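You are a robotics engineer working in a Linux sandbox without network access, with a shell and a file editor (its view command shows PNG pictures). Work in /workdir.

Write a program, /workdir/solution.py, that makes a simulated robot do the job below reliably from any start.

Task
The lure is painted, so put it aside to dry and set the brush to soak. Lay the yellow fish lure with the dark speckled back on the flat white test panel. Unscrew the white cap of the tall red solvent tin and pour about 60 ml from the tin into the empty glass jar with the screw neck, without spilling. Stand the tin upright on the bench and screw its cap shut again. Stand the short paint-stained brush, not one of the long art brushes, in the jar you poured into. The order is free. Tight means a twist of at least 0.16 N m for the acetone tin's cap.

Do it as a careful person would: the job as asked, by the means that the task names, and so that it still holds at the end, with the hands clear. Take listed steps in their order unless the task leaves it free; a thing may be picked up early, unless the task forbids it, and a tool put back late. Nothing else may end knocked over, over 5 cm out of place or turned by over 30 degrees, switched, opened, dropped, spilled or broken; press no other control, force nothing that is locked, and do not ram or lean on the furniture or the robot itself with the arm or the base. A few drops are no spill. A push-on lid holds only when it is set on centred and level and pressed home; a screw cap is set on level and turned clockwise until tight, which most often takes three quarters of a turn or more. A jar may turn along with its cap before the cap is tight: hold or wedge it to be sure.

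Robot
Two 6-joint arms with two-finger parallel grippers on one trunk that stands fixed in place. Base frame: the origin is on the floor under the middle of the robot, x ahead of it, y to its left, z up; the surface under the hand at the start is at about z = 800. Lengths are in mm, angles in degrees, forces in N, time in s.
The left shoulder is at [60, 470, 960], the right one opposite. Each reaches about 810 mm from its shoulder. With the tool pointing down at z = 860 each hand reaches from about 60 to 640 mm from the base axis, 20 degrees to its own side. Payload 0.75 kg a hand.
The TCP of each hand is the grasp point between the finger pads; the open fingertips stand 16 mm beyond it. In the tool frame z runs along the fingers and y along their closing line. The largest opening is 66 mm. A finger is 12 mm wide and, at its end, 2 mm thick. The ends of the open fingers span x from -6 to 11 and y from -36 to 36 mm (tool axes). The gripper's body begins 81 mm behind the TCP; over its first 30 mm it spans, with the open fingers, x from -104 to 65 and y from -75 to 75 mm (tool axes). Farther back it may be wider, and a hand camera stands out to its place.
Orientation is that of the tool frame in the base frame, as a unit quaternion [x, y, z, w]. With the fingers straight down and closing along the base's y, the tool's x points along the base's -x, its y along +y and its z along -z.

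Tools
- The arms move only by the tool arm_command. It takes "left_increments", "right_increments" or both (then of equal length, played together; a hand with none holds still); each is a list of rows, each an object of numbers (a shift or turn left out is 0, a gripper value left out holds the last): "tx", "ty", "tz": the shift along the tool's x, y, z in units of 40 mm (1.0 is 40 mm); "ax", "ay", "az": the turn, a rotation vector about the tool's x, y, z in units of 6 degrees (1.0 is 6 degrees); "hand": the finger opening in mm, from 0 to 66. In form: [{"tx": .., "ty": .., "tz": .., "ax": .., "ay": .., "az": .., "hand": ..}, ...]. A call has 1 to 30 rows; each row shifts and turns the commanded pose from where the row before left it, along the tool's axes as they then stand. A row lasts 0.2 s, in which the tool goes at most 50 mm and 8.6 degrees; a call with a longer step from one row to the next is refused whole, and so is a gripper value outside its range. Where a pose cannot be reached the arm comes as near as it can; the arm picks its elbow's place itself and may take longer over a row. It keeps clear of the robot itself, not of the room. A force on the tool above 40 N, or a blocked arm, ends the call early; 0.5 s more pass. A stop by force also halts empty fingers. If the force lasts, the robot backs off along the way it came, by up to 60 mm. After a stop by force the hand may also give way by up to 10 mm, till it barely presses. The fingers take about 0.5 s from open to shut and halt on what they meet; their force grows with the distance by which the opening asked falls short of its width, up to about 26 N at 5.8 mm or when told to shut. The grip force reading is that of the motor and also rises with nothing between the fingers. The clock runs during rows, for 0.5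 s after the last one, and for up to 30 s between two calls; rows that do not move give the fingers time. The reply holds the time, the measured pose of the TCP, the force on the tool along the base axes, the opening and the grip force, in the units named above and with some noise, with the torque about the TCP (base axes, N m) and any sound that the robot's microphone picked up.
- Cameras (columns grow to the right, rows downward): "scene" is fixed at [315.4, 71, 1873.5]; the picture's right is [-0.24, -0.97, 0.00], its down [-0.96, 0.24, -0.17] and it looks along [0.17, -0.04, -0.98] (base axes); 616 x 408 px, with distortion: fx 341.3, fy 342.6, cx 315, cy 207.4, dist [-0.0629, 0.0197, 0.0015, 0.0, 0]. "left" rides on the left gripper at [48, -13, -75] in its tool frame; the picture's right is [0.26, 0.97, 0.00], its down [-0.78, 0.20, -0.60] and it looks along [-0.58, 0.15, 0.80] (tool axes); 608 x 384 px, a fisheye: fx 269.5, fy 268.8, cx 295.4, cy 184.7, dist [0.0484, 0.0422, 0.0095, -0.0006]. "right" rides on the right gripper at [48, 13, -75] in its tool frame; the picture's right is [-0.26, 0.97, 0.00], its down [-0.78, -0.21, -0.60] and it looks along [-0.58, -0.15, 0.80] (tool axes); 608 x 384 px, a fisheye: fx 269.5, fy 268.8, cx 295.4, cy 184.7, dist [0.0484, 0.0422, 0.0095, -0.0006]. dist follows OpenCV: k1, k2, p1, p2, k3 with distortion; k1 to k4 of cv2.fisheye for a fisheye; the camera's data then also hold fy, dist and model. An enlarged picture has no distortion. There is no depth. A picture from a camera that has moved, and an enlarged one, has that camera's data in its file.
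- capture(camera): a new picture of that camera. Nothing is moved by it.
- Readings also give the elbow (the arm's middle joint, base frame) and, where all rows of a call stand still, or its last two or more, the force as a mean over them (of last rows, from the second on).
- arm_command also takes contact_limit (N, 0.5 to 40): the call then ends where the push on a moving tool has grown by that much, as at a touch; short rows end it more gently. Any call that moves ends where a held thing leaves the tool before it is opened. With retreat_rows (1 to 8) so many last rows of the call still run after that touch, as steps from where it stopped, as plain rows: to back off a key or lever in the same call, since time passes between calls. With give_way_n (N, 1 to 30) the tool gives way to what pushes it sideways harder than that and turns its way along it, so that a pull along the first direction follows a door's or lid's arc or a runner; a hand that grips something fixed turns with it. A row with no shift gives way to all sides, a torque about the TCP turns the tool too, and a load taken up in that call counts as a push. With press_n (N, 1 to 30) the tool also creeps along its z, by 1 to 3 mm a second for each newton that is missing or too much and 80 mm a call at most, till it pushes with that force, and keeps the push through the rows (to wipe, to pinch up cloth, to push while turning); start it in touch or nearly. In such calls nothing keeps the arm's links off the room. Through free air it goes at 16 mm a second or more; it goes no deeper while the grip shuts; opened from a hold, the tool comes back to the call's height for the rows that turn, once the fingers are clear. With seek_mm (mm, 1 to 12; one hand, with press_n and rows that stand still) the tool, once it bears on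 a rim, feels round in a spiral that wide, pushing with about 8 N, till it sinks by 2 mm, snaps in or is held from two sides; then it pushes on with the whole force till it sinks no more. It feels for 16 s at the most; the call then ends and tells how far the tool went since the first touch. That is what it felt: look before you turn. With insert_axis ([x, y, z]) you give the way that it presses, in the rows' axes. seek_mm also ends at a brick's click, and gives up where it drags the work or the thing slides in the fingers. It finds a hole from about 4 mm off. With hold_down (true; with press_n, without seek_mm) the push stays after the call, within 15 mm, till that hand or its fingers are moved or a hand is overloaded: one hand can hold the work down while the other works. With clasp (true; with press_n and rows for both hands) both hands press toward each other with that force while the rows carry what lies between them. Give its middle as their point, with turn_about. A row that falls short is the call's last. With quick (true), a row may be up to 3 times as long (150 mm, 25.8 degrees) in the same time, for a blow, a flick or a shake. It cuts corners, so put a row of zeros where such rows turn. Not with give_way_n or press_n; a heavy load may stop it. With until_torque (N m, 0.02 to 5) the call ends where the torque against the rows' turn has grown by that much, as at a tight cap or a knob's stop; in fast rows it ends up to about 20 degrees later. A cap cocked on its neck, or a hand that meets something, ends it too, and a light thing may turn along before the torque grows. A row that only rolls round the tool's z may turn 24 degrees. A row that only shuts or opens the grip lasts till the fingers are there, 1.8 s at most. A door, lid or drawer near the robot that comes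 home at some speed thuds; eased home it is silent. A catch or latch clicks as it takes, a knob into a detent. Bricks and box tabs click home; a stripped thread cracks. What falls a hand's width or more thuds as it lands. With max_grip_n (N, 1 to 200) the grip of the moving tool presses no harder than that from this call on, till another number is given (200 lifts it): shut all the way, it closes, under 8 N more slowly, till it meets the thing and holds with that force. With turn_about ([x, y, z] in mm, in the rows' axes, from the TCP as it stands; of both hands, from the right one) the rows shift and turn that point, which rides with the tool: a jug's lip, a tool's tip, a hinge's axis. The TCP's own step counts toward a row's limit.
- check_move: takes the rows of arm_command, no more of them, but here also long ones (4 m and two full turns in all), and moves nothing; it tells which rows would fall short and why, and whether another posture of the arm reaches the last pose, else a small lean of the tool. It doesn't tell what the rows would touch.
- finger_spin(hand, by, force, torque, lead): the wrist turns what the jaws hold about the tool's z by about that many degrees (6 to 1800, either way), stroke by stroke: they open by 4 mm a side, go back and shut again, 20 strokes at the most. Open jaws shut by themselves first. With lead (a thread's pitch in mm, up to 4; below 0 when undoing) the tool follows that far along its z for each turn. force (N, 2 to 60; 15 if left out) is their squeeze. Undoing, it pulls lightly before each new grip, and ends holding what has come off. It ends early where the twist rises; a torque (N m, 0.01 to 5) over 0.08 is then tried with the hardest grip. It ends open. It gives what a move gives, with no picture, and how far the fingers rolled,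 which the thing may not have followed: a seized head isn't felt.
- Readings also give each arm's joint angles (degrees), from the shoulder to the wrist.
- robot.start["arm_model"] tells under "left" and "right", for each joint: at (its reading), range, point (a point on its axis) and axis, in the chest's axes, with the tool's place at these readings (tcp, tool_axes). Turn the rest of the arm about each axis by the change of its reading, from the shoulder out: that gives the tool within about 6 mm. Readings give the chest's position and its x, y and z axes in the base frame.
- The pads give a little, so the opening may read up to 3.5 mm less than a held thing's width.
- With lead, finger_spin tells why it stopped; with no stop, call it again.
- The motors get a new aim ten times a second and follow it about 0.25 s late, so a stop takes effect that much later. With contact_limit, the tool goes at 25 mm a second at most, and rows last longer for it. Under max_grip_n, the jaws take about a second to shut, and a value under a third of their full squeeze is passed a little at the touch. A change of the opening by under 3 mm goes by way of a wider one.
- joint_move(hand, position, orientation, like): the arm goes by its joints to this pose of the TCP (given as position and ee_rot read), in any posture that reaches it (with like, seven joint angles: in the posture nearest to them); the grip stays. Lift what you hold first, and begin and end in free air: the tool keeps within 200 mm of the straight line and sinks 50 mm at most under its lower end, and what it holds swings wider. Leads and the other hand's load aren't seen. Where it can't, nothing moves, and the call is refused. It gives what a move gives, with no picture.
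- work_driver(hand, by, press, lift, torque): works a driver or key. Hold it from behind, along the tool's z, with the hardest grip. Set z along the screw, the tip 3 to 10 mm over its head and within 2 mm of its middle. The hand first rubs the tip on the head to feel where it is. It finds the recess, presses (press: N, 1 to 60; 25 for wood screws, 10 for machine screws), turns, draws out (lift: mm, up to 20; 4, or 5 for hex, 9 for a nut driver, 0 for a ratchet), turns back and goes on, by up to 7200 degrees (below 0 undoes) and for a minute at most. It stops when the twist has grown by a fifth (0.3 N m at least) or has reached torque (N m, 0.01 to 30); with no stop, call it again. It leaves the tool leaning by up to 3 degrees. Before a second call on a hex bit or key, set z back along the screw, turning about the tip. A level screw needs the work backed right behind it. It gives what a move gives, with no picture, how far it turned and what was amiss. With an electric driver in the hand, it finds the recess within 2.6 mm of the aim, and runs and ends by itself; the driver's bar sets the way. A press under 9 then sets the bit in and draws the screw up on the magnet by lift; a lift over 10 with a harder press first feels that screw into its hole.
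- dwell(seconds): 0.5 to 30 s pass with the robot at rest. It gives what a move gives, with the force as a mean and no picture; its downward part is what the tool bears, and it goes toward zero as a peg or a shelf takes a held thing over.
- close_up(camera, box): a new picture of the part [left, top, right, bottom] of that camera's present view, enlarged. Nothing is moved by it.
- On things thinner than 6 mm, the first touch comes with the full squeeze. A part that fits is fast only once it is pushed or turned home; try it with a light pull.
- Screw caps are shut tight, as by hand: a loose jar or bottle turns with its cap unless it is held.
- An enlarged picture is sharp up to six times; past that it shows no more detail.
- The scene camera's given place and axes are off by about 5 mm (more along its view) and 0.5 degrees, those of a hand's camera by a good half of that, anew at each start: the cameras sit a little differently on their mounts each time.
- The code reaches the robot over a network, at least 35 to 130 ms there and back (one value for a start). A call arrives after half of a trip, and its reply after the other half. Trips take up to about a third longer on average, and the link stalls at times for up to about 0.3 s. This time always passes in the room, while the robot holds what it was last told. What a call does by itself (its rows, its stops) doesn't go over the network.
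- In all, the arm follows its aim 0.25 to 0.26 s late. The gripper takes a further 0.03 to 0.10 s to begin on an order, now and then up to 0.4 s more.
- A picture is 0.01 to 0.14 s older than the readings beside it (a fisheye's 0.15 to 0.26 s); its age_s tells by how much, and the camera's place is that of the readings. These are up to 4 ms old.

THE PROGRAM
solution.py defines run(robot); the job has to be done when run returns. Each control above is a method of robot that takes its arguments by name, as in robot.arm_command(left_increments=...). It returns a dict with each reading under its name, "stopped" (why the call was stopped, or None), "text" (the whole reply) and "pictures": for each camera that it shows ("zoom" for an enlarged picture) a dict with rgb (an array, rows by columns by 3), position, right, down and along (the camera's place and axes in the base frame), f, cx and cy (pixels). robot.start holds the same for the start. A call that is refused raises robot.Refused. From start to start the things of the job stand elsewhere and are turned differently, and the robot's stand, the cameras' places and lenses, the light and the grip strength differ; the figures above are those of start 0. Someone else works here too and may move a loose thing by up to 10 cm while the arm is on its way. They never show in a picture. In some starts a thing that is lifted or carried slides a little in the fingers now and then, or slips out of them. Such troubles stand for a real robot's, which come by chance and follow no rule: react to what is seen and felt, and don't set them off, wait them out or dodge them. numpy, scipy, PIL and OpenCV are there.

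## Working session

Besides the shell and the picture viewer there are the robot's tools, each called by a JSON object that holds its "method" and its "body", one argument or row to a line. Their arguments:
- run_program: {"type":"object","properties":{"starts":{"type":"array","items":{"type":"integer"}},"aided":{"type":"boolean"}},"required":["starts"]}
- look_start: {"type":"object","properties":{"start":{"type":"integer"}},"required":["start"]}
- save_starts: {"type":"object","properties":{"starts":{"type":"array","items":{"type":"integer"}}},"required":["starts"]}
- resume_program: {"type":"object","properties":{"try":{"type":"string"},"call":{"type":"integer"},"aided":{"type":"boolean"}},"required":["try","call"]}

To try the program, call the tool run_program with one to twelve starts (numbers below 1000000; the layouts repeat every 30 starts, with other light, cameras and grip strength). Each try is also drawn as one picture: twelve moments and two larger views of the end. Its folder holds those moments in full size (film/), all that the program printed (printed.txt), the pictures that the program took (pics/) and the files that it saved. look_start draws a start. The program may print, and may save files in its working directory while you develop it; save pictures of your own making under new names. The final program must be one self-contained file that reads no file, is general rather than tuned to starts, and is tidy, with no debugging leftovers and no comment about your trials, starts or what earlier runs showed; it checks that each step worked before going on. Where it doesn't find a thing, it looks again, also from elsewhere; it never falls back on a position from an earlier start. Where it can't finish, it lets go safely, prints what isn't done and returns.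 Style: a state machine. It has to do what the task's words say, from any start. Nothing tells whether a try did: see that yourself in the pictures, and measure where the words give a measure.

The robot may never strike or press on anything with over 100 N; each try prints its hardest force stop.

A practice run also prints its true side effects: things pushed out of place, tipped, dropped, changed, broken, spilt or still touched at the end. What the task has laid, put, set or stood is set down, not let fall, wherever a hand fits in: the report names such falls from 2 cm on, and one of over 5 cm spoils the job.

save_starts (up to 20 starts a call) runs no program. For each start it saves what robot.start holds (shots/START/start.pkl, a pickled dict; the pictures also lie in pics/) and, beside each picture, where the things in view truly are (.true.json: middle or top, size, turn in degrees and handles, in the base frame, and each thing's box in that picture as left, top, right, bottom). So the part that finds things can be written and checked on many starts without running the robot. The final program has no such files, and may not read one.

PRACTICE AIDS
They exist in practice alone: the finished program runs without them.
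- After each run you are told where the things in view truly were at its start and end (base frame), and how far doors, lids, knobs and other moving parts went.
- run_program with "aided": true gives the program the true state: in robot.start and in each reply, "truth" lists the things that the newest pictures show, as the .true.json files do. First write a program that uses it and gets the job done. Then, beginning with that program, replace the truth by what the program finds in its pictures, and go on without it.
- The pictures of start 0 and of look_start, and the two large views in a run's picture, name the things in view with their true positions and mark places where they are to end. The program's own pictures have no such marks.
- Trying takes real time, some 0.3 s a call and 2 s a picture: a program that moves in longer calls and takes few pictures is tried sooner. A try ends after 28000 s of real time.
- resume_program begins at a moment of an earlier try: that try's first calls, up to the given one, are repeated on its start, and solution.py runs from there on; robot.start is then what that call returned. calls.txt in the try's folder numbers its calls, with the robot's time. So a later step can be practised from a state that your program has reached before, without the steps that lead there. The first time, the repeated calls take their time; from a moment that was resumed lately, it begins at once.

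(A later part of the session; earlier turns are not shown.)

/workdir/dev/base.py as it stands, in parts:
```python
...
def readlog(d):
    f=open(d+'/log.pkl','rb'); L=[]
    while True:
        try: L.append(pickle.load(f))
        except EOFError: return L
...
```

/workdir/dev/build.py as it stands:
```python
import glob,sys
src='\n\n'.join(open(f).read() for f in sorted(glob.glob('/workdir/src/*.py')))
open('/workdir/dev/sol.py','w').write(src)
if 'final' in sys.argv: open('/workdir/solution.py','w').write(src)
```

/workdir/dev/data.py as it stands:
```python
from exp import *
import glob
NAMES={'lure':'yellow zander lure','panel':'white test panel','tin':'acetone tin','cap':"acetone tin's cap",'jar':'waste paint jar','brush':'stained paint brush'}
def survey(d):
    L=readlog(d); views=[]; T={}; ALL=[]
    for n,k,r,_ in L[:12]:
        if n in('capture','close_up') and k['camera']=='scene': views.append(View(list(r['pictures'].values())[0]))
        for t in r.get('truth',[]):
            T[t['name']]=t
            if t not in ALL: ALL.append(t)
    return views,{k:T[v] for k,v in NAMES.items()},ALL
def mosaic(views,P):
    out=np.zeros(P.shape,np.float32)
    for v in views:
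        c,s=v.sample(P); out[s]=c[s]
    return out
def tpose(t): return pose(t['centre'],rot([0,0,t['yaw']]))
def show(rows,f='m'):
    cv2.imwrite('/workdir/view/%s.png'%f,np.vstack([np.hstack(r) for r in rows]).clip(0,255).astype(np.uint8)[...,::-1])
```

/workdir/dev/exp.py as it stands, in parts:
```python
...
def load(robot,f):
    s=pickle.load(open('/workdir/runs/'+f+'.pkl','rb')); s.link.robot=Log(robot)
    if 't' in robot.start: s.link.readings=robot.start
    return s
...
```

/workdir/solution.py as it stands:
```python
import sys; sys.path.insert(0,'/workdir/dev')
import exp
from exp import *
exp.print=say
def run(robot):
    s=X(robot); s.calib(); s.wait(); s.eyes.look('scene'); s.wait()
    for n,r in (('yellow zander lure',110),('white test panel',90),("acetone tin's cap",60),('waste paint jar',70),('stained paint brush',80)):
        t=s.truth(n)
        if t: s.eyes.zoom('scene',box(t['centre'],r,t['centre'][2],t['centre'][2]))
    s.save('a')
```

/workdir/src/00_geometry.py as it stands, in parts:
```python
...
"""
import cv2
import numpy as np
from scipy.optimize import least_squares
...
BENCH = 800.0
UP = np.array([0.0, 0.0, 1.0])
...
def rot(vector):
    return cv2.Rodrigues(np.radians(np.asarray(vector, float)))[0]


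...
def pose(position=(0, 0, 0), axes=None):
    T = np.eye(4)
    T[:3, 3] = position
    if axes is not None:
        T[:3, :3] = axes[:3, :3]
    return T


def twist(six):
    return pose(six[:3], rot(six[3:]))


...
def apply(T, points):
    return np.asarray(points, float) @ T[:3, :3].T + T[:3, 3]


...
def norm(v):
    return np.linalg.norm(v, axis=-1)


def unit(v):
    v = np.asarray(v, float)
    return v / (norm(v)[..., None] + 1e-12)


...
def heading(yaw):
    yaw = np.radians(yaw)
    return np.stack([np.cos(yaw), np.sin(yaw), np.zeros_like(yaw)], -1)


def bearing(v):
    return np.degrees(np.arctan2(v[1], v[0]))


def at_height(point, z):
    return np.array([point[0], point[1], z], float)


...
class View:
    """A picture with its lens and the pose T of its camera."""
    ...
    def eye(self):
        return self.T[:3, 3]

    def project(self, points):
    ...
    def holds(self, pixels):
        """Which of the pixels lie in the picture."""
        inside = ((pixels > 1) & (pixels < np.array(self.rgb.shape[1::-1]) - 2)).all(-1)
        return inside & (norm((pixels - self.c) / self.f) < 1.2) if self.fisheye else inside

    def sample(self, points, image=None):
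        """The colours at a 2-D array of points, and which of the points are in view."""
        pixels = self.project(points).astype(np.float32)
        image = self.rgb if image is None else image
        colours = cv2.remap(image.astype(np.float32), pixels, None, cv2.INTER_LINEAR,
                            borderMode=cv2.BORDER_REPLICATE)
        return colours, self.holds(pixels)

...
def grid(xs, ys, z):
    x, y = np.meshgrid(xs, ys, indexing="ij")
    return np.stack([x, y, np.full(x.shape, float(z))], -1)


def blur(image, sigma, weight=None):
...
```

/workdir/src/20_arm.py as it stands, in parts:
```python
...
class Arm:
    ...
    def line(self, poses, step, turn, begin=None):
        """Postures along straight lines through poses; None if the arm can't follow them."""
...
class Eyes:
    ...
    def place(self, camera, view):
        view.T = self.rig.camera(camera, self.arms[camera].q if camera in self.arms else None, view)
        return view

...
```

View /workdir/view/m.png

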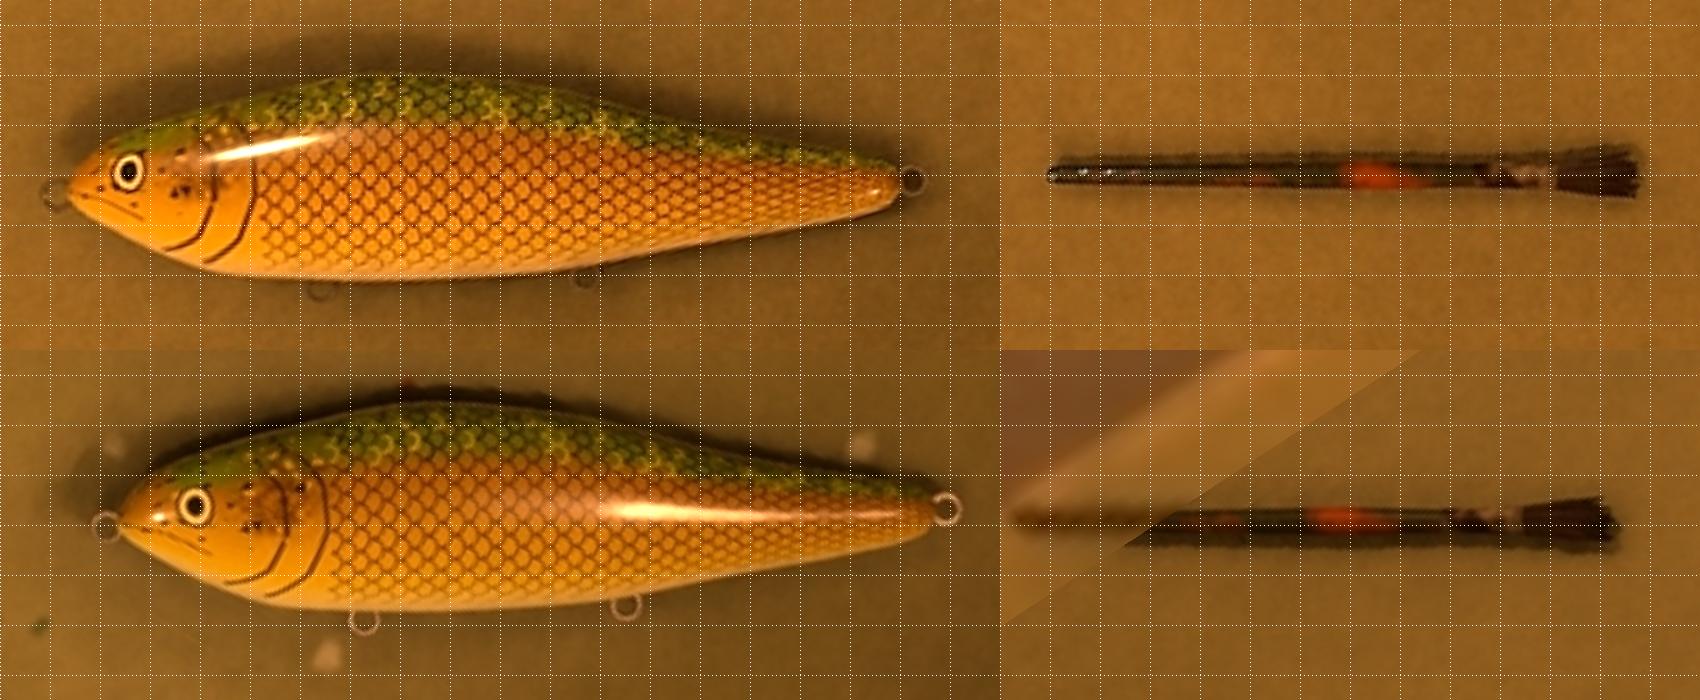

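View /workdir/view/n.png

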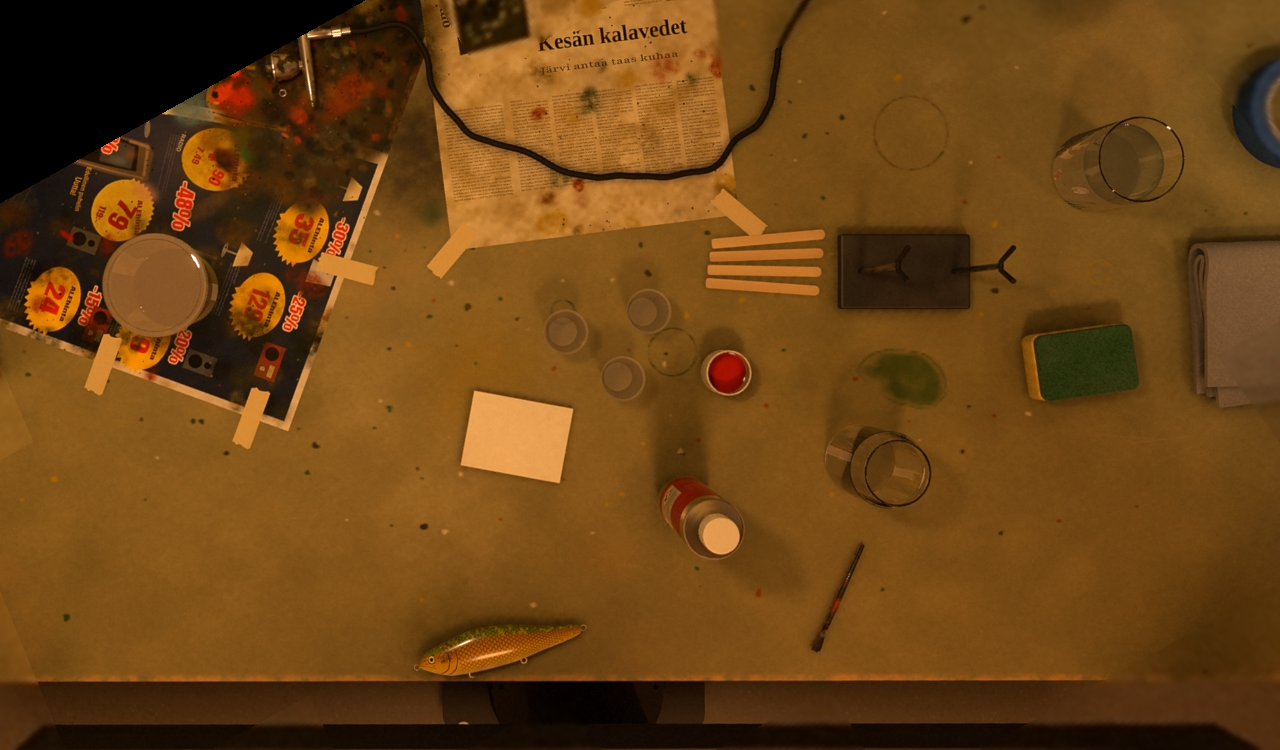

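```bash
cd /workdir && cat > src/15_vision.py <<'E'
# ---------------------------------------------------------------- finding things
#
# A thing's look is a list of probes. Each probe is a pair of points in the thing's frame whose
# log colours should differ in a given way. The points of a pair move apart with a tolerance.

BRIGHT, RED, BLUE = np.array([[0.3, 0.4, 0.3], [1, -1, 0], [-0.5, -0.5, 1]])
WARM, ANY = np.array([[1.5, -0.5, 0], [0, 0, 0]])


def probes(inside, inward, outside, outward, colour):
    return np.stack(np.broadcast_arrays(inside, inward, outside, outward, colour), -2).astype(float)


def edge(points, normals, colour=ANY):
    return probes(points, -normals, points, normals, colour)


def stripe(points, normals, half, colour):
    return np.vstack([probes(points, 0, points + s * half * normals, s * normals, colour) for s in (1, -1)])


def patch(inside, outside, colour):
    return probes(inside, 0, outside, 0, colour)


def circle(radius, z, count, first=0.0, span=360.0):
    normals = heading(first + (np.arange(count) + 0.5) * span / count)
    return radius * normals + z * UP, normals


def curve(xs, ys, z, side):
    """Points of a flat curve, with normals to its left (side 1) or right (side -1)."""
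    points = np.stack(np.broadcast_arrays(xs, ys, float(z)), -1)
    return points, side * np.cross(UP, unit(np.gradient(points, axis=0)))


def lure_look():
    xs = [-80, -70, -55, -35, -15, 0, 20, 40, 60, 78]
    belly = curve(xs, [-4.5, -10.5, -16.5, -18.5, -19, -18.5, -16.5, -12.5, -9, -5], 10, -1)
    flank = curve(xs, [2.5, 7, 9.5, 12, 12.5, 12, 10, 6, 4, 2.5], 16, 1)
    back = curve(xs, [3, 10.5, 15, 19.5, 22.5, 21.5, 17, 11.5, 8, 5], 10, 1)
    ends = np.array([[-83, -2, 10], [83, 0, 10]]), np.array([[-1.0, 0, 0], [1, 0, 0]])
    return np.vstack([edge(*belly, 3 * WARM), edge(*flank, 5 * RED)[1:-1], edge(*back, 4 * WARM)[:1],
                      edge(*ends, 4 * WARM), edge(*ends, 4 * WARM),
                      patch(belly[0] - 6 * belly[1], back[0] + 6 * back[1], -4 * BLUE)[1::2]])


def panel_look():
    xs, ys = np.linspace(-44, 44, 6), np.linspace(-32, 32, 6)
    sides = curve(xs, 38, 4, 1), curve(xs, -38, 4, -1), curve(-50.5, ys, 4, 1), curve(50.5, ys, 4, -1)
    return np.vstack([edge(*side, 4 * BRIGHT) for side in sides])


def brush_look():
    handle = curve([-54, -46, -38, -30, -20, -10, 18, 26, 46, 54], 0, 3, 1)
    ends = np.array([[-58.5, 0, 3], [58.5, 0, 3]]), np.array([[-1.0, 0, 0], [1, 0, 0]])
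    stain = curve([2, 4, 6, 8], 0, 3, 1)[0]
    bristles = np.array([[x, y, 3] for x in (50, 54) for y in (-3, 3)])
    return np.vstack([stripe(*handle, np.array([[2.5]] * 8 + [[4.5]] * 2), -2.5 * WARM),
                      edge(*ends, -2.5 * WARM), edge(*ends, -2.5 * WARM),
                      patch(stain, stain - [12, 0, 0], 3 * RED),
                      patch(bristles, bristles * [-1, 1.5, 1], -2.5 * BRIGHT)])


def tin_look():
    return np.vstack([edge(*circle(15.4, 175, 24), 4 * BRIGHT),
                      patch(circle(8, 175, 12)[0], circle(42, 175, 12)[0], 2 * BRIGHT)])


LOOKS = {
    "lure": (lure_look(), 360), "panel": (panel_look(), 180), "brush": (brush_look(), 360),
    "tin": (tin_look(), 0), "jar": (stripe(*circle(29.4, 100, 32), 0.8, -4 * BRIGHT), 0),
    "cup": (edge(*circle(21, 36, 32), 8 * BLUE), 0),
}


class Sight:
    """Log colours of one or more pictures from one place; later pictures cover earlier ones."""

    def __init__(self, *views):
        self.layers = [(view, np.log(blur(view.rgb.astype(np.float32), 0.7) + 8)) for view in views]
        self.eye = views[0].eye

    def sample(self, points):
        colours, seen = np.zeros(points.shape, np.float32), np.zeros(points.shape[:2], bool)
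        for view, image in self.layers[::-1]:
            few = points.reshape(-1, 3)[::1 + points.size // 3001]
            if view.holds(view.project(few)).any():
                more, inside = view.sample(points, image)
                colours[inside & ~seen] = more[inside & ~seen]
                seen |= inside
            if seen.all():
                break
        return colours, seen

    def scores(self, look, poses, tolerance):
        """How well each probe fits at each pose, from -1 to 1; 0 where it is out of view."""
        local = np.vstack([look[:, 0] + tolerance * look[:, 1], look[:, 2] + tolerance * look[:, 3]])
        colours, seen = self.sample(local @ poses[:, :3, :3].transpose(0, 2, 1) + poses[:, None, :3, 3])
        n = len(look)
        step = colours[:, :n] - colours[:, n:]
        contrast = np.where(look[:, 4].any(-1), (step * look[:, 4]).sum(-1), 2.5 * norm(step))
        return np.tanh(contrast) * (seen[:, :n] & seen[:, n:])

    def fit(self, look, T, spans, tolerances=(2.5, 1.5, 1.0, 0.8), steps=7):
        """The best pose within spans (shifts and turns in the thing's frame) of T, and its score."""
        spans, score = np.array(spans, float), 0.0
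        for tolerance in tolerances:
            axes = [np.linspace(-span, span, steps) if span else [0.0] for span in spans]
            sixes = np.stack(np.meshgrid(*axes), -1).reshape(-1, 6)
            poses = np.tile(np.eye(4), (len(sixes), 1, 1))
            poses[:, :3, 3] = sixes[:, :3]
            poses[:, :3, :3] = Rotation.from_rotvec(np.radians(sixes[:, 3:])).as_matrix()
            fits = self.scores(look, T @ poses, tolerance).mean(1)
            T, score = T @ poses[fits.argmax()], max(score, fits.max())
            spans, steps = spans * 2.7 / (steps - 1), 7
        return T, score

    def scan(self, look, turn, low, high, count):
        """The likeliest poses of a thing that lies on the bench between the corners low and high."""
        cell, tolerance = (2.0, 4.0) if turn else (1.5, 2.5)
        pairs = np.stack([look[:, 0] + tolerance * look[:, 1], look[:, 2] + tolerance * look[:, 3]], 1)
        pad = int(norm(pairs[..., :2]).max() / cell) + 2
        xs, ys = (low[k] + cell * np.arange(-pad, (high[k] - low[k]) // cell + pad + 1) for k in (0, 1))
        shape, planes = (len(xs) - 2 * pad, len(ys) - 2 * pad), {}
        for z in set(pairs[:, 0, 2]):
            colours, seen = self.sample(grid(xs, ys, BENCH + z))
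            colours = np.where(seen[..., None], colours, blur(colours, 6, seen))
            for colour in set(map(tuple, look[pairs[:, 0, 2] == z, 4])):
                planes[z, colour] = blur(colours @ np.float32(colour), 0.6 if turn else 0.4)
        best, best_yaw = np.full(shape, -np.inf), np.zeros(shape)
        for yaw in np.arange(0, max(turn, 1), 7.5):
            total = np.zeros(shape, np.float32)
            offsets = np.round((pairs @ rot([0, 0, yaw]).T)[..., :2] / cell).astype(int) + pad
            for ((i, j), (k, m)), z, colour in zip(offsets, pairs[:, 0, 2], look[:, 4]):
                plane = planes[z, tuple(colour)]
                step = plane[i:i + shape[0], j:j + shape[1]] - plane[k:k + shape[0], m:m + shape[1]]
                total += np.clip(step, -1, 1, out=step)
            best_yaw[total > best] = yaw
            best = np.maximum(best, total)
        peaks = np.argwhere(best == cv2.dilate(best, np.ones((15, 15))))
        peaks = peaks[np.argsort(-best[peaks[:, 0], peaks[:, 1]])[:count]]
        return [pose([xs[i + pad], ys[j + pad], BENCH], rot([0, 0, best_yaw[i, j]])) for i, j in peaks]

    def search(self, name, low, high, count=5):
        """Poses and scores of what looks like the named thing, the best first."""
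        look, turn = LOOKS[name]
        found = []
        for T in self.scan(look, turn, low, high, count):
            ways = [T, T @ twist([0, 0, 0, 0, 0, 180])] if turn == 360 else [T]
            spans = [6, 4, 0, 0, 0, 6] if turn else [2, 2, 0, 0, 0, 0]
            found.append(max((self.fit(look, way, spans) for way in ways), key=lambda fit: fit[1]))
        return sorted(found, key=lambda fit: -fit[1])
E
sed -i 's/image.astype(np.float32), pixels/np.asarray(image, np.float32), pixels/' src/00_geometry.py
python3 dev/build.py; cat > dev/t2.py <<'E'
from data import *
for d in sorted(glob.glob('/workdir/runs/013*')):
    V,T,A=survey(d); S=Sight(*V); out=d[-2:]; t0=time.time()
    for n in ('lure','panel','tin','jar','brush'):
        f=S.search(n,(200,-520),(800,560)); e=f[0][0][:2,3]-T[n]['centre'][:2]
        per=LOOKS[n][1]
        out+=' | %s %.2f/%.2f %3.0f %3.0f %s'%(n,f[0][1],max([x[1] for x in f[1:] if norm(x[0][:2,3]-f[0][0][:2,3])>60]+[0]),*e,'%2.0f'%((bearing(f[0][0][:,0])-T[n]['yaw']+per/2)%per-per/2) if per else '')
    f=S.search('cup',(200,-520),(800,560),8); cups=np.array([t['centre'] for t in A if 'cup' in t['name']])
    print(out,['%.2f%s'%(s,'*' if norm(cups[:,:2]-P[:2,3]).min()<20 else '') for P,s in f[:6]],'%.1f'%(time.time()-t0))
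E
cd dev; python3 t2.py
```

```text
30 | lure 0.84/0.64  -6   2 -0 | panel 1.00/0.66  -7   3  1 | tin 0.97/0.00  -5   2  | jar 0.90/0.34  -4   3  | brush 0.91/0.80  -4   2  0 ['0.87*', '0.86*', '0.85', '0.79*', '0.77', '0.75'] 8.5
31 | lure 0.88/0.66   1 -15  0 | panel 0.98/0.64  -1 -14 -0 | tin 0.98/0.00   1 -11  | jar 0.94/0.43   0  -9  | brush 0.91/0.78  -1  -9 -0 ['0.89*', '0.86*', '0.84*', '0.82', '0.82', '0.75'] 7.7
32 | lure 0.92/0.60  -3 -11 -0 | panel 1.00/0.31  -2 -12 -0 | tin 0.96/0.68  -4 -13  | jar 0.93/0.32  -5 -16  | brush 0.91/0.80  -6 -15 -0 ['0.86*', '0.85*', '0.84*', '0.77', '0.74', '0.72'] 8.5
33 | lure 0.91/0.65  -9  -5 -0 | panel 1.00/0.00  -8  -6  0 | tin 0.99/0.00  -7  -6  | jar 0.89/0.31  -7  -6  | brush 0.86/0.80  -8  -8  1 ['0.90*', '0.90*', '0.88*', '0.82', '0.77', '0.75'] 8.7
34 | lure 0.94/0.64 -10   8  1 | panel 1.00/0.65 -11   8 -0 | tin 0.97/0.00 -10   7  | jar 0.91/0.37 -10   9  | brush 0.83/0.79 -11   8 -0 ['0.90*', '0.87*', '0.86*', '0.83', '0.77', '0.71'] 7.7
35 | lure 0.90/0.66  -3  -5  0 | panel 1.00/0.51  -4  -3 -0 | tin 0.95/0.69  -4  -4  | jar 0.93/0.33  -3  -4  | brush 0.80/0.79  -1  -4  1 ['0.89*', '0.87*', '0.86*', '0.83', '0.81', '0.77'] 7.4
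36 | lure 0.83/0.62   6   6 -0 | panel 1.00/0.46   7   6 -0 | tin 0.97/0.00   5   6  | jar 0.93/0.34   3   6  | brush 0.93/0.78   4   7  1 ['0.88*', '0.86*', '0.83*', '0.82', '0.81', '0.79'] 7.7
37 | lure 0.90/0.67  14  -9 -0 | panel 1.00/0.66  12  -9 -0 | tin 0.96/0.62  11  -6  | jar 0.94/0.39  11  -6  | brush 0.94/0.76  15  -6 -1 ['0.90*', '0.89', '0.85', '0.80', '0.74', '0.73'] 8.4
38 | lure 0.89/0.65   0   5  0 | panel 1.00/0.00   0   4  1 | tin 0.98/0.71  -1   2  | jar 0.88/0.33  -1   2  | brush 0.94/0.78   0   1 -0 ['0.90', '0.86*', '0.84', '0.82*', '0.80*', '0.79'] 7.6
39 | lure 0.86/0.61  -2   5 -1 | panel 1.00/0.00  -0   5 -0 | tin 0.96/0.00  -1   6  | jar 0.92/0.32  -1   5  | brush 0.93/0.80   0   5  0 ['0.92*', '0.90*', '0.89*', '0.73', '0.69', '0.63'] 5.8
40 | lure 0.88/0.61   9  -6  0 | panel 1.00/0.65   8  -6 -1 | tin 0.96/0.00   5  -4  | jar 0.90/0.38   4  -5  | brush 0.94/0.77   7  -4 -0 ['0.90', '0.88*', '0.85*', '0.83', '0.80', '0.75'] 4.4
41 | lure 0.87/0.65   3  -4 -0 | panel 1.00/0.00   2  -4 -0 | tin 0.97/0.00   2  -4  | jar 0.89/0.36   2  -5  | brush 0.94/0.80   3  -5  0 ['0.84*', '0.80', '0.80', '0.79', '0.79', '0.75'] 5.2
```

```bash
cd /workdir && python3 - <<'E'
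import re
f='src/15_vision.py'; s=open(f).read()
s=s.replace('''            fits = self.scores(look, T @ poses, tolerance).mean(1)
            T, score = T @ poses[fits.argmax()], max(score, fits.max())
''','''            fits = self.scores(look, T @ poses, tolerance)
            best = fits.mean(1).argmax()
            T, score = T @ poses[best], max(score, np.sort(fits[best])[:len(look) // 2].mean())
''').replace('of T, and its score."""','''of T, and its score.

        The score is the mean over the worse half of the probes.
        """''')
s=s.replace('''patch(stain, stain - [12, 0, 0], 3 * RED),''','''patch(stain, stain - [12, 0, 0], 3 * RED), patch(stain, stain + [16, 0, 0], 3 * RED),''')
open(f,'w').write(s)
E
python3 dev/build.py; cd dev; sed -i "s/'%.2f%s'%(s,'\*' if norm(cups\[:,:2\]-P\[:2,3\]).min()<20 else '')/'%.2f%s'%(s,'*' if norm(cups[:,:2]-P[:2,3]).min()<20 else P[:2,3].round())/; s/f\[:6\]/f[2:5]/" t2.py; python3 t2.py
```

```text
30 | lure 0.70/0.35  -6   2 -0 | panel 1.00/0.36  -7   3  1 | tin 0.94/0.00  -5   2  | jar 0.82/0.00  -4   3  | brush 0.86/0.43  -5   2  1 ['0.73*', '0.71[748. 361.]', '0.57[691. 363.]'] 6.3
31 | lure 0.77/0.35   1 -15  0 | panel 0.96/0.29  -1 -14 -0 | tin 0.96/0.00   1 -11  | jar 0.90/0.00   0  -9  | brush 0.86/0.51  -1  -9 -0 ['0.75*', '0.66[754. 288.]', '0.64[695. 291.]'] 5.4
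32 | lure 0.86/0.27  -3 -11 -0 | panel 0.99/0.00  -2 -12 -0 | tin 0.92/0.43  -4 -13  | jar 0.86/0.00  -5 -16  | brush 0.88/0.38  -6 -15 -0 ['0.76*', '0.57[706. 449.]', '0.50[671. 507.]'] 5.7
33 | lure 0.84/0.36  -9  -5 -0 | panel 1.00/0.00  -8  -6  0 | tin 0.98/0.00  -7  -6  | jar 0.78/0.00  -7  -6  | brush 0.75/0.49  -8  -8  1 ['0.82*', '0.66[748. 355.]', '0.57[690. 359.]'] 8.5
34 | lure 0.89/0.37 -10   8  1 | panel 1.00/0.33 -11   8 -0 | tin 0.94/0.00 -10   7  | jar 0.83/0.00 -10   9  | brush 0.73/0.40 -11   8 -0 ['0.79*', '0.68[745. 369.]', '0.60[689. 371.]'] 6.0
35 | lure 0.84/0.37  -3  -5  0 | panel 1.00/0.10  -4  -3 -0 | tin 0.91/0.42  -4  -4  | jar 0.87/0.00  -3  -4  | brush 0.65/0.45  -1  -4  1 ['0.81*', '0.69[760. 355.]', '0.63[649. 524.]'] 6.6
36 | lure 0.66/0.32   6   6 -0 | panel 1.00/0.02   7   6  0 | tin 0.94/0.00   5   6  | jar 0.86/0.00   3   6  | brush 0.90/0.41   4   7  1 ['0.77*', '0.67[727. 522.]', '0.64[760. 464.]'] 7.4
37 | lure 0.80/0.41  14  -9 -0 | panel 0.99/0.33  12 -10 -0 | tin 0.93/0.34  11  -6  | jar 0.88/0.00  11  -6  | brush 0.90/0.53  15  -6 -1 ['0.77[591.  62.]', '0.63[711. 349.]', '0.52[237.  27.]'] 7.7
38 | lure 0.78/0.34   0   5  0 | panel 1.00/0.00   0   4  1 | tin 0.96/0.48  -1   2  | jar 0.80/0.00  -1   2  | brush 0.91/0.49   0   1 -0 ['0.75*', '0.69*', '0.68[695. 361.]'] 7.4
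39 | lure 0.74/0.23  -2   5 -1 | panel 1.00/0.00  -0   5 -0 | tin 0.93/0.00  -1   6  | jar 0.86/0.00  -1   5  | brush 0.89/0.38   0   5  0 ['0.83*', '0.50[704. 375.]', '0.39[268. -73.]'] 7.5
40 | lure 0.78/0.28   9  -6  0 | panel 0.99/0.32   8  -6 -1 | tin 0.93/0.00   5  -4  | jar 0.82/0.00   4  -5  | brush 0.90/0.41   7  -4 -0 ['0.76*', '0.68[763. 352.]', '0.61[705. 356.]'] 5.6
41 | lure 0.75/0.33   3  -4 -0 | panel 1.00/0.00   2  -4 -0 | tin 0.94/0.00   2  -4  | jar 0.80/0.00   2  -5  | brush 0.90/0.37   3  -5 -0 ['0.72[653.  36.]', '0.62[752. 402.]', '0.60[726. 464.]'] 4.6
```

```bash
cd /workdir && python3 - <<'E'
f='src/15_vision.py'; s=open(f).read()
s=s.replace('''"cup": (edge(*circle(21, 36, 32), 8 * BLUE), 0),''','''"cup": (edge(*circle(21, 36, 32), 8 * BLUE + 5 * BRIGHT), 0),''')
a=s.index('    def fit('); b=s.index('    def scan(')
s=s[:a]+'''    def fit(self, look, T, spans, tolerances=(2.5, 1.5, 1.0, 0.8), steps=7):
        """The best match within spans (shifts and turns in the thing's frame) of the pose T."""
        spans, whole, part = np.array(spans, float), 0.0, 0.0
        for tolerance in tolerances:
            axes = [np.linspace(-span, span, steps) if span else [0.0] for span in spans]
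            sixes = np.stack(np.meshgrid(*axes), -1).reshape(-1, 6)
            poses = np.tile(np.eye(4), (len(sixes), 1, 1))
            poses[:, :3, 3] = sixes[:, :3]
            poses[:, :3, :3] = Rotation.from_rotvec(np.radians(sixes[:, 3:])).as_matrix()
            scores = self.scores(look, T @ poses, tolerance)
            best = scores.mean(1).argmax()
            worse, better = np.array_split(np.sort(scores[best]), 2)
            T, whole, part = T @ poses[best], max(whole, worse.mean()), max(part, better.mean())
            spans, steps = spans * 2.7 / (steps - 1), 7
        return Match(T, whole, part)

'''+s[b:]
s=s.replace('"""Poses and scores of what looks like the named thing, the best first."""','"""Matches of the named thing, the best first."""')
s=s.replace('key=lambda fit: fit[1]','key=lambda match: match.whole').replace('key=lambda fit: -fit[1]','key=lambda match: -match.whole')
s=s.replace('''class Sight:''','''# A pose, with the mean score of the worse half of the probes (high if the whole thing shows)
# and that of the better half (high if part of it shows).
Match = namedtuple("Match", "T whole part")


class Sight:''')
s=s.replace('''LOOKS = {''','''def flanks(radius, heights, distance, colour=ANY):
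    """The outline of an upright cylinder, seen from that distance along its x axis."""
    sides = heading(np.degrees(np.arccos(radius / distance)) * np.array([1, -1]))
    return np.vstack([edge(radius * sides + z * UP, sides, colour) for z in heights])


LOOKS = {''')
open(f,'w').write(s)
f='src/00_geometry.py'; s=open(f).read()
s=s.replace('import cv2\n','from collections import namedtuple\n\nimport cv2\n')
open(f,'w').write(s)
E
python3 dev/build.py; cat > dev/t3.py <<'E'
from data import *
def views(d,s):
    L=readlog(d); out=[]; last=L[0][2]
    for i,(n,k,r,_) in enumerate(L):
        if 't' in r: last=r
        if n in('capture','close_up') and k['camera']!='scene':
            c=k['camera']; s.link.readings=last; v=View(list(r['pictures'].values())[0]); s.eyes.place(c,v); v.tool=s.arms[c].T; v.name=c+n; out.append(v)
    return out
def draw(v,pts,col=(0,255,0),im=None):
    im=v.rgb.copy() if im is None else im
    for p in v.project(pts): cv2.circle(im,tuple((p*8).astype(int).tolist()),10,col,-1,cv2.LINE_AA,3)
    return im
if __name__=='__main__':
    s=pickle.load(open('/workdir/runs/008_start17/c.pkl','rb'))
    V=views('/workdir/runs/007_start17',s)+views('/workdir/runs/008_start17',s)
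    print([v.name for v in V],s.tin)
    ims=[]
    for i,dz in ((0,0),(3,2),(7,2),(9,8),(10,8),(2,2)):
        v=V[i]; c=at_height(s.tin,800+dz)
        pts=np.vstack([circle(15.4,175,36)[0],circle(26,143,36)[0],circle(15.6,156,36)[0]]) if i!=9 else np.vstack([circle(13,172,36)[0],circle(26,143,36)[0]])
        if 'right' in v.name: pts=np.vstack([circle(26,z,36)[0] for z in (143,135,93,60)])
        im=draw(v,pts+c)
        if i==9: draw(v,apply(v.tool,np.vstack([circle(15.4,-10,36)[0],circle(15.6,9,36)[0]])),(255,0,255),im)
        ims.append(cv2.copyMakeBorder(im,0,608-im.shape[0],0,0,0))
    show([ims[:3],ims[3:]])
E
cd dev; python3 t3.py
```

```text
['rightcapture', 'rightcapture', 'leftcapture', 'leftclose_up', 'rightcapture', 'leftcapture', 'leftcapture', 'leftclose_up', 'leftcapture', 'leftclose_up', 'rightcapture'] [370.  133.7 975. ]
```

View /workdir/view/m.png

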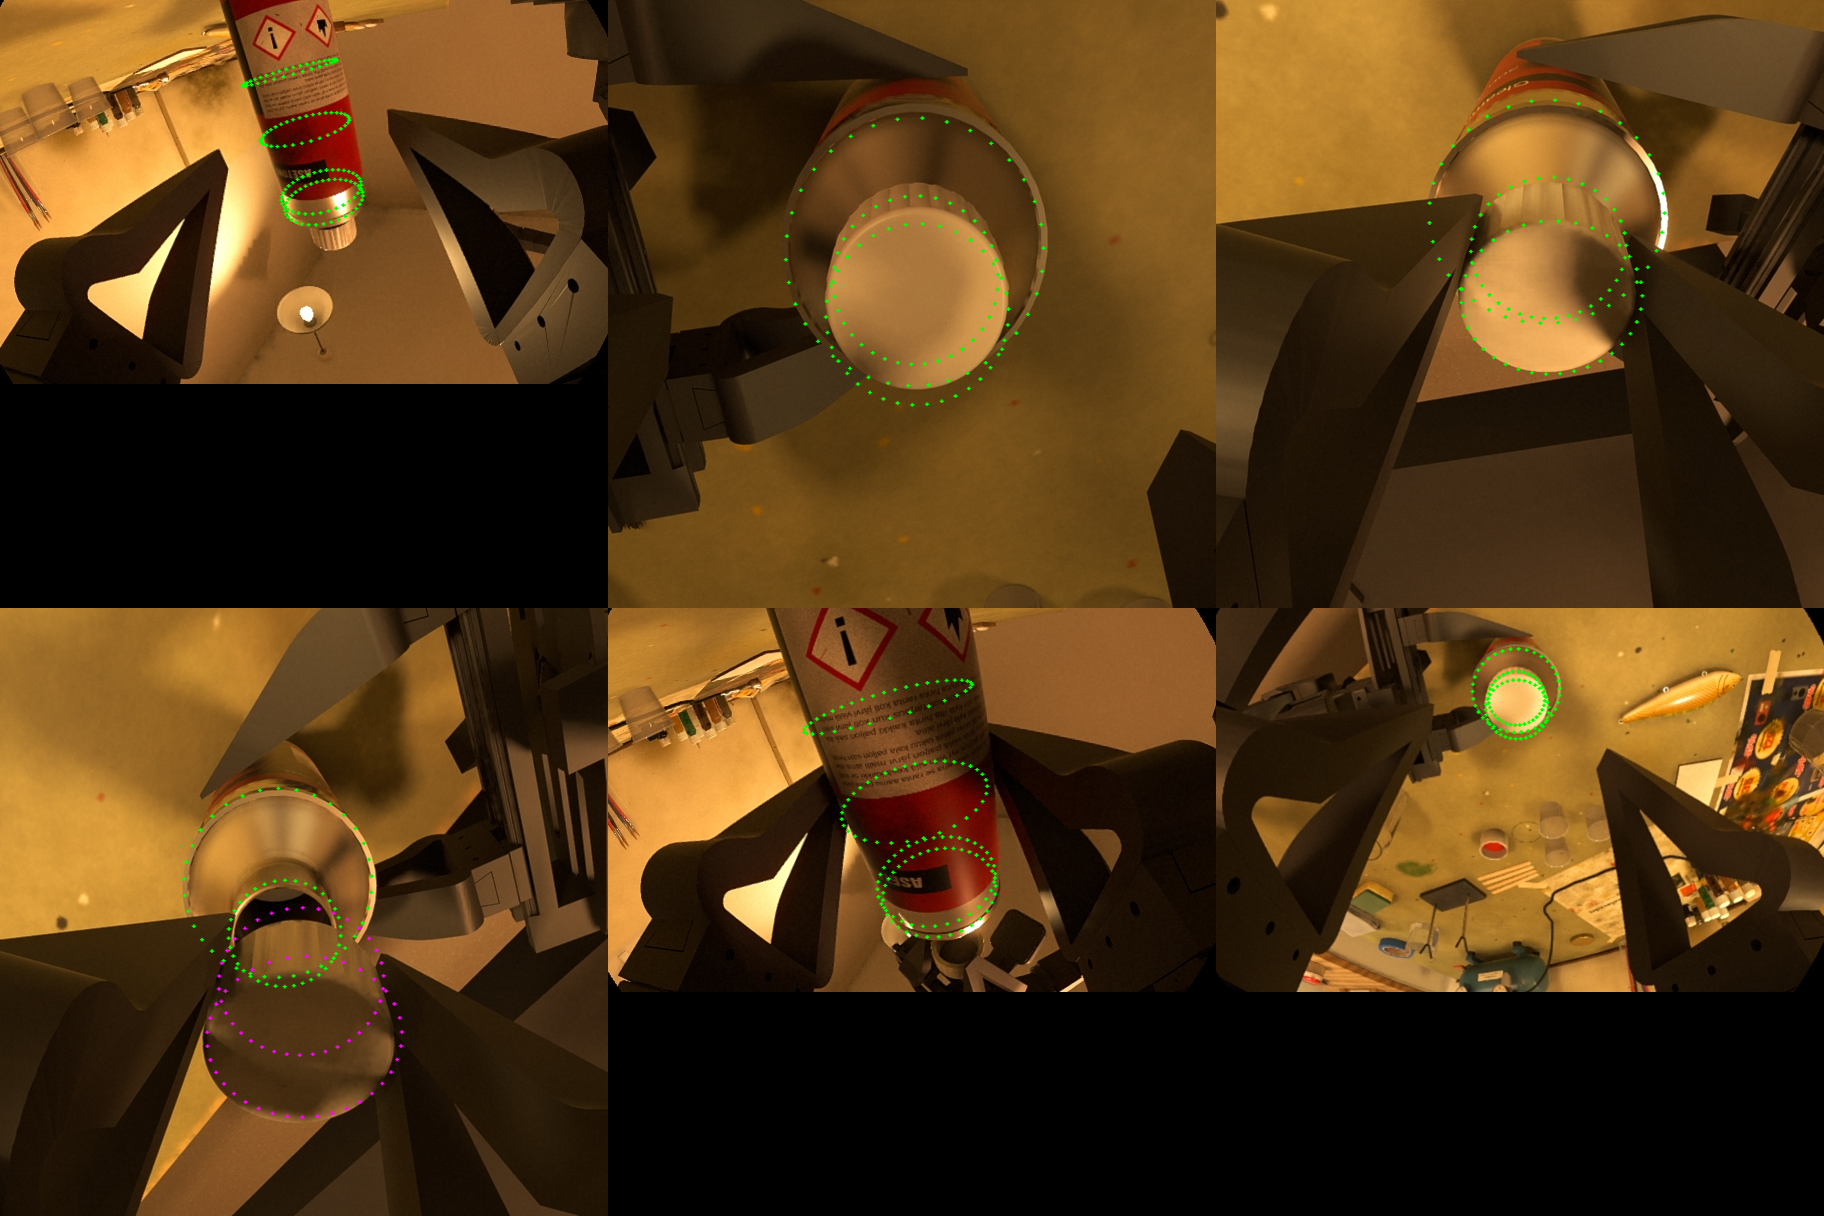

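```bash
cd /workdir && ls src
cat > dev/t4.py <<'E'
from t3 import *
s=pickle.load(open('/workdir/runs/008_start17/c.pkl','rb'))
V=views('/workdir/runs/007_start17',s)+views('/workdir/runs/008_start17',s)
v=V[0]; d=unit(at_height(s.tin-v.eye,0)); e=np.cross(d,UP)
# unwrap the near side of the cylinder
ims=[]
for v,dz in ((V[0],0),(V[10],8)):
    a,z=np.meshgrid(np.arange(-75,75,.5),np.arange(170,40,-.2))
    P=at_height(s.tin,800+dz)+26*heading(bearing(-d)+a)+z[...,None]*UP
    im=v.sample(P)[0].astype(np.uint8).copy()
    for zz in range(50,170,10): cv2.line(im,(0,(170-zz)*5),(160,(170-zz)*5),(0,255,0)); cv2.putText(im,str(zz),(14,(170-zz)*5-2),0,.4,(0,255,0))
    ims.append(im)
for v,z in ((V[9],980),(V[3],977)):
    im=v.sample(grid(s.tin[0]+np.arange(-32.5,32.45,.1),s.tin[1]+np.arange(-30,30,.1),z))[0]
    im[25::50,::4]=255; im[::4,::50]=255; ims.append(im)
show([ims])
E
cd dev; python3 t4.py
```

```text
00_geometry.py
10_rig.py
15_vision.py
20_arm.py
```

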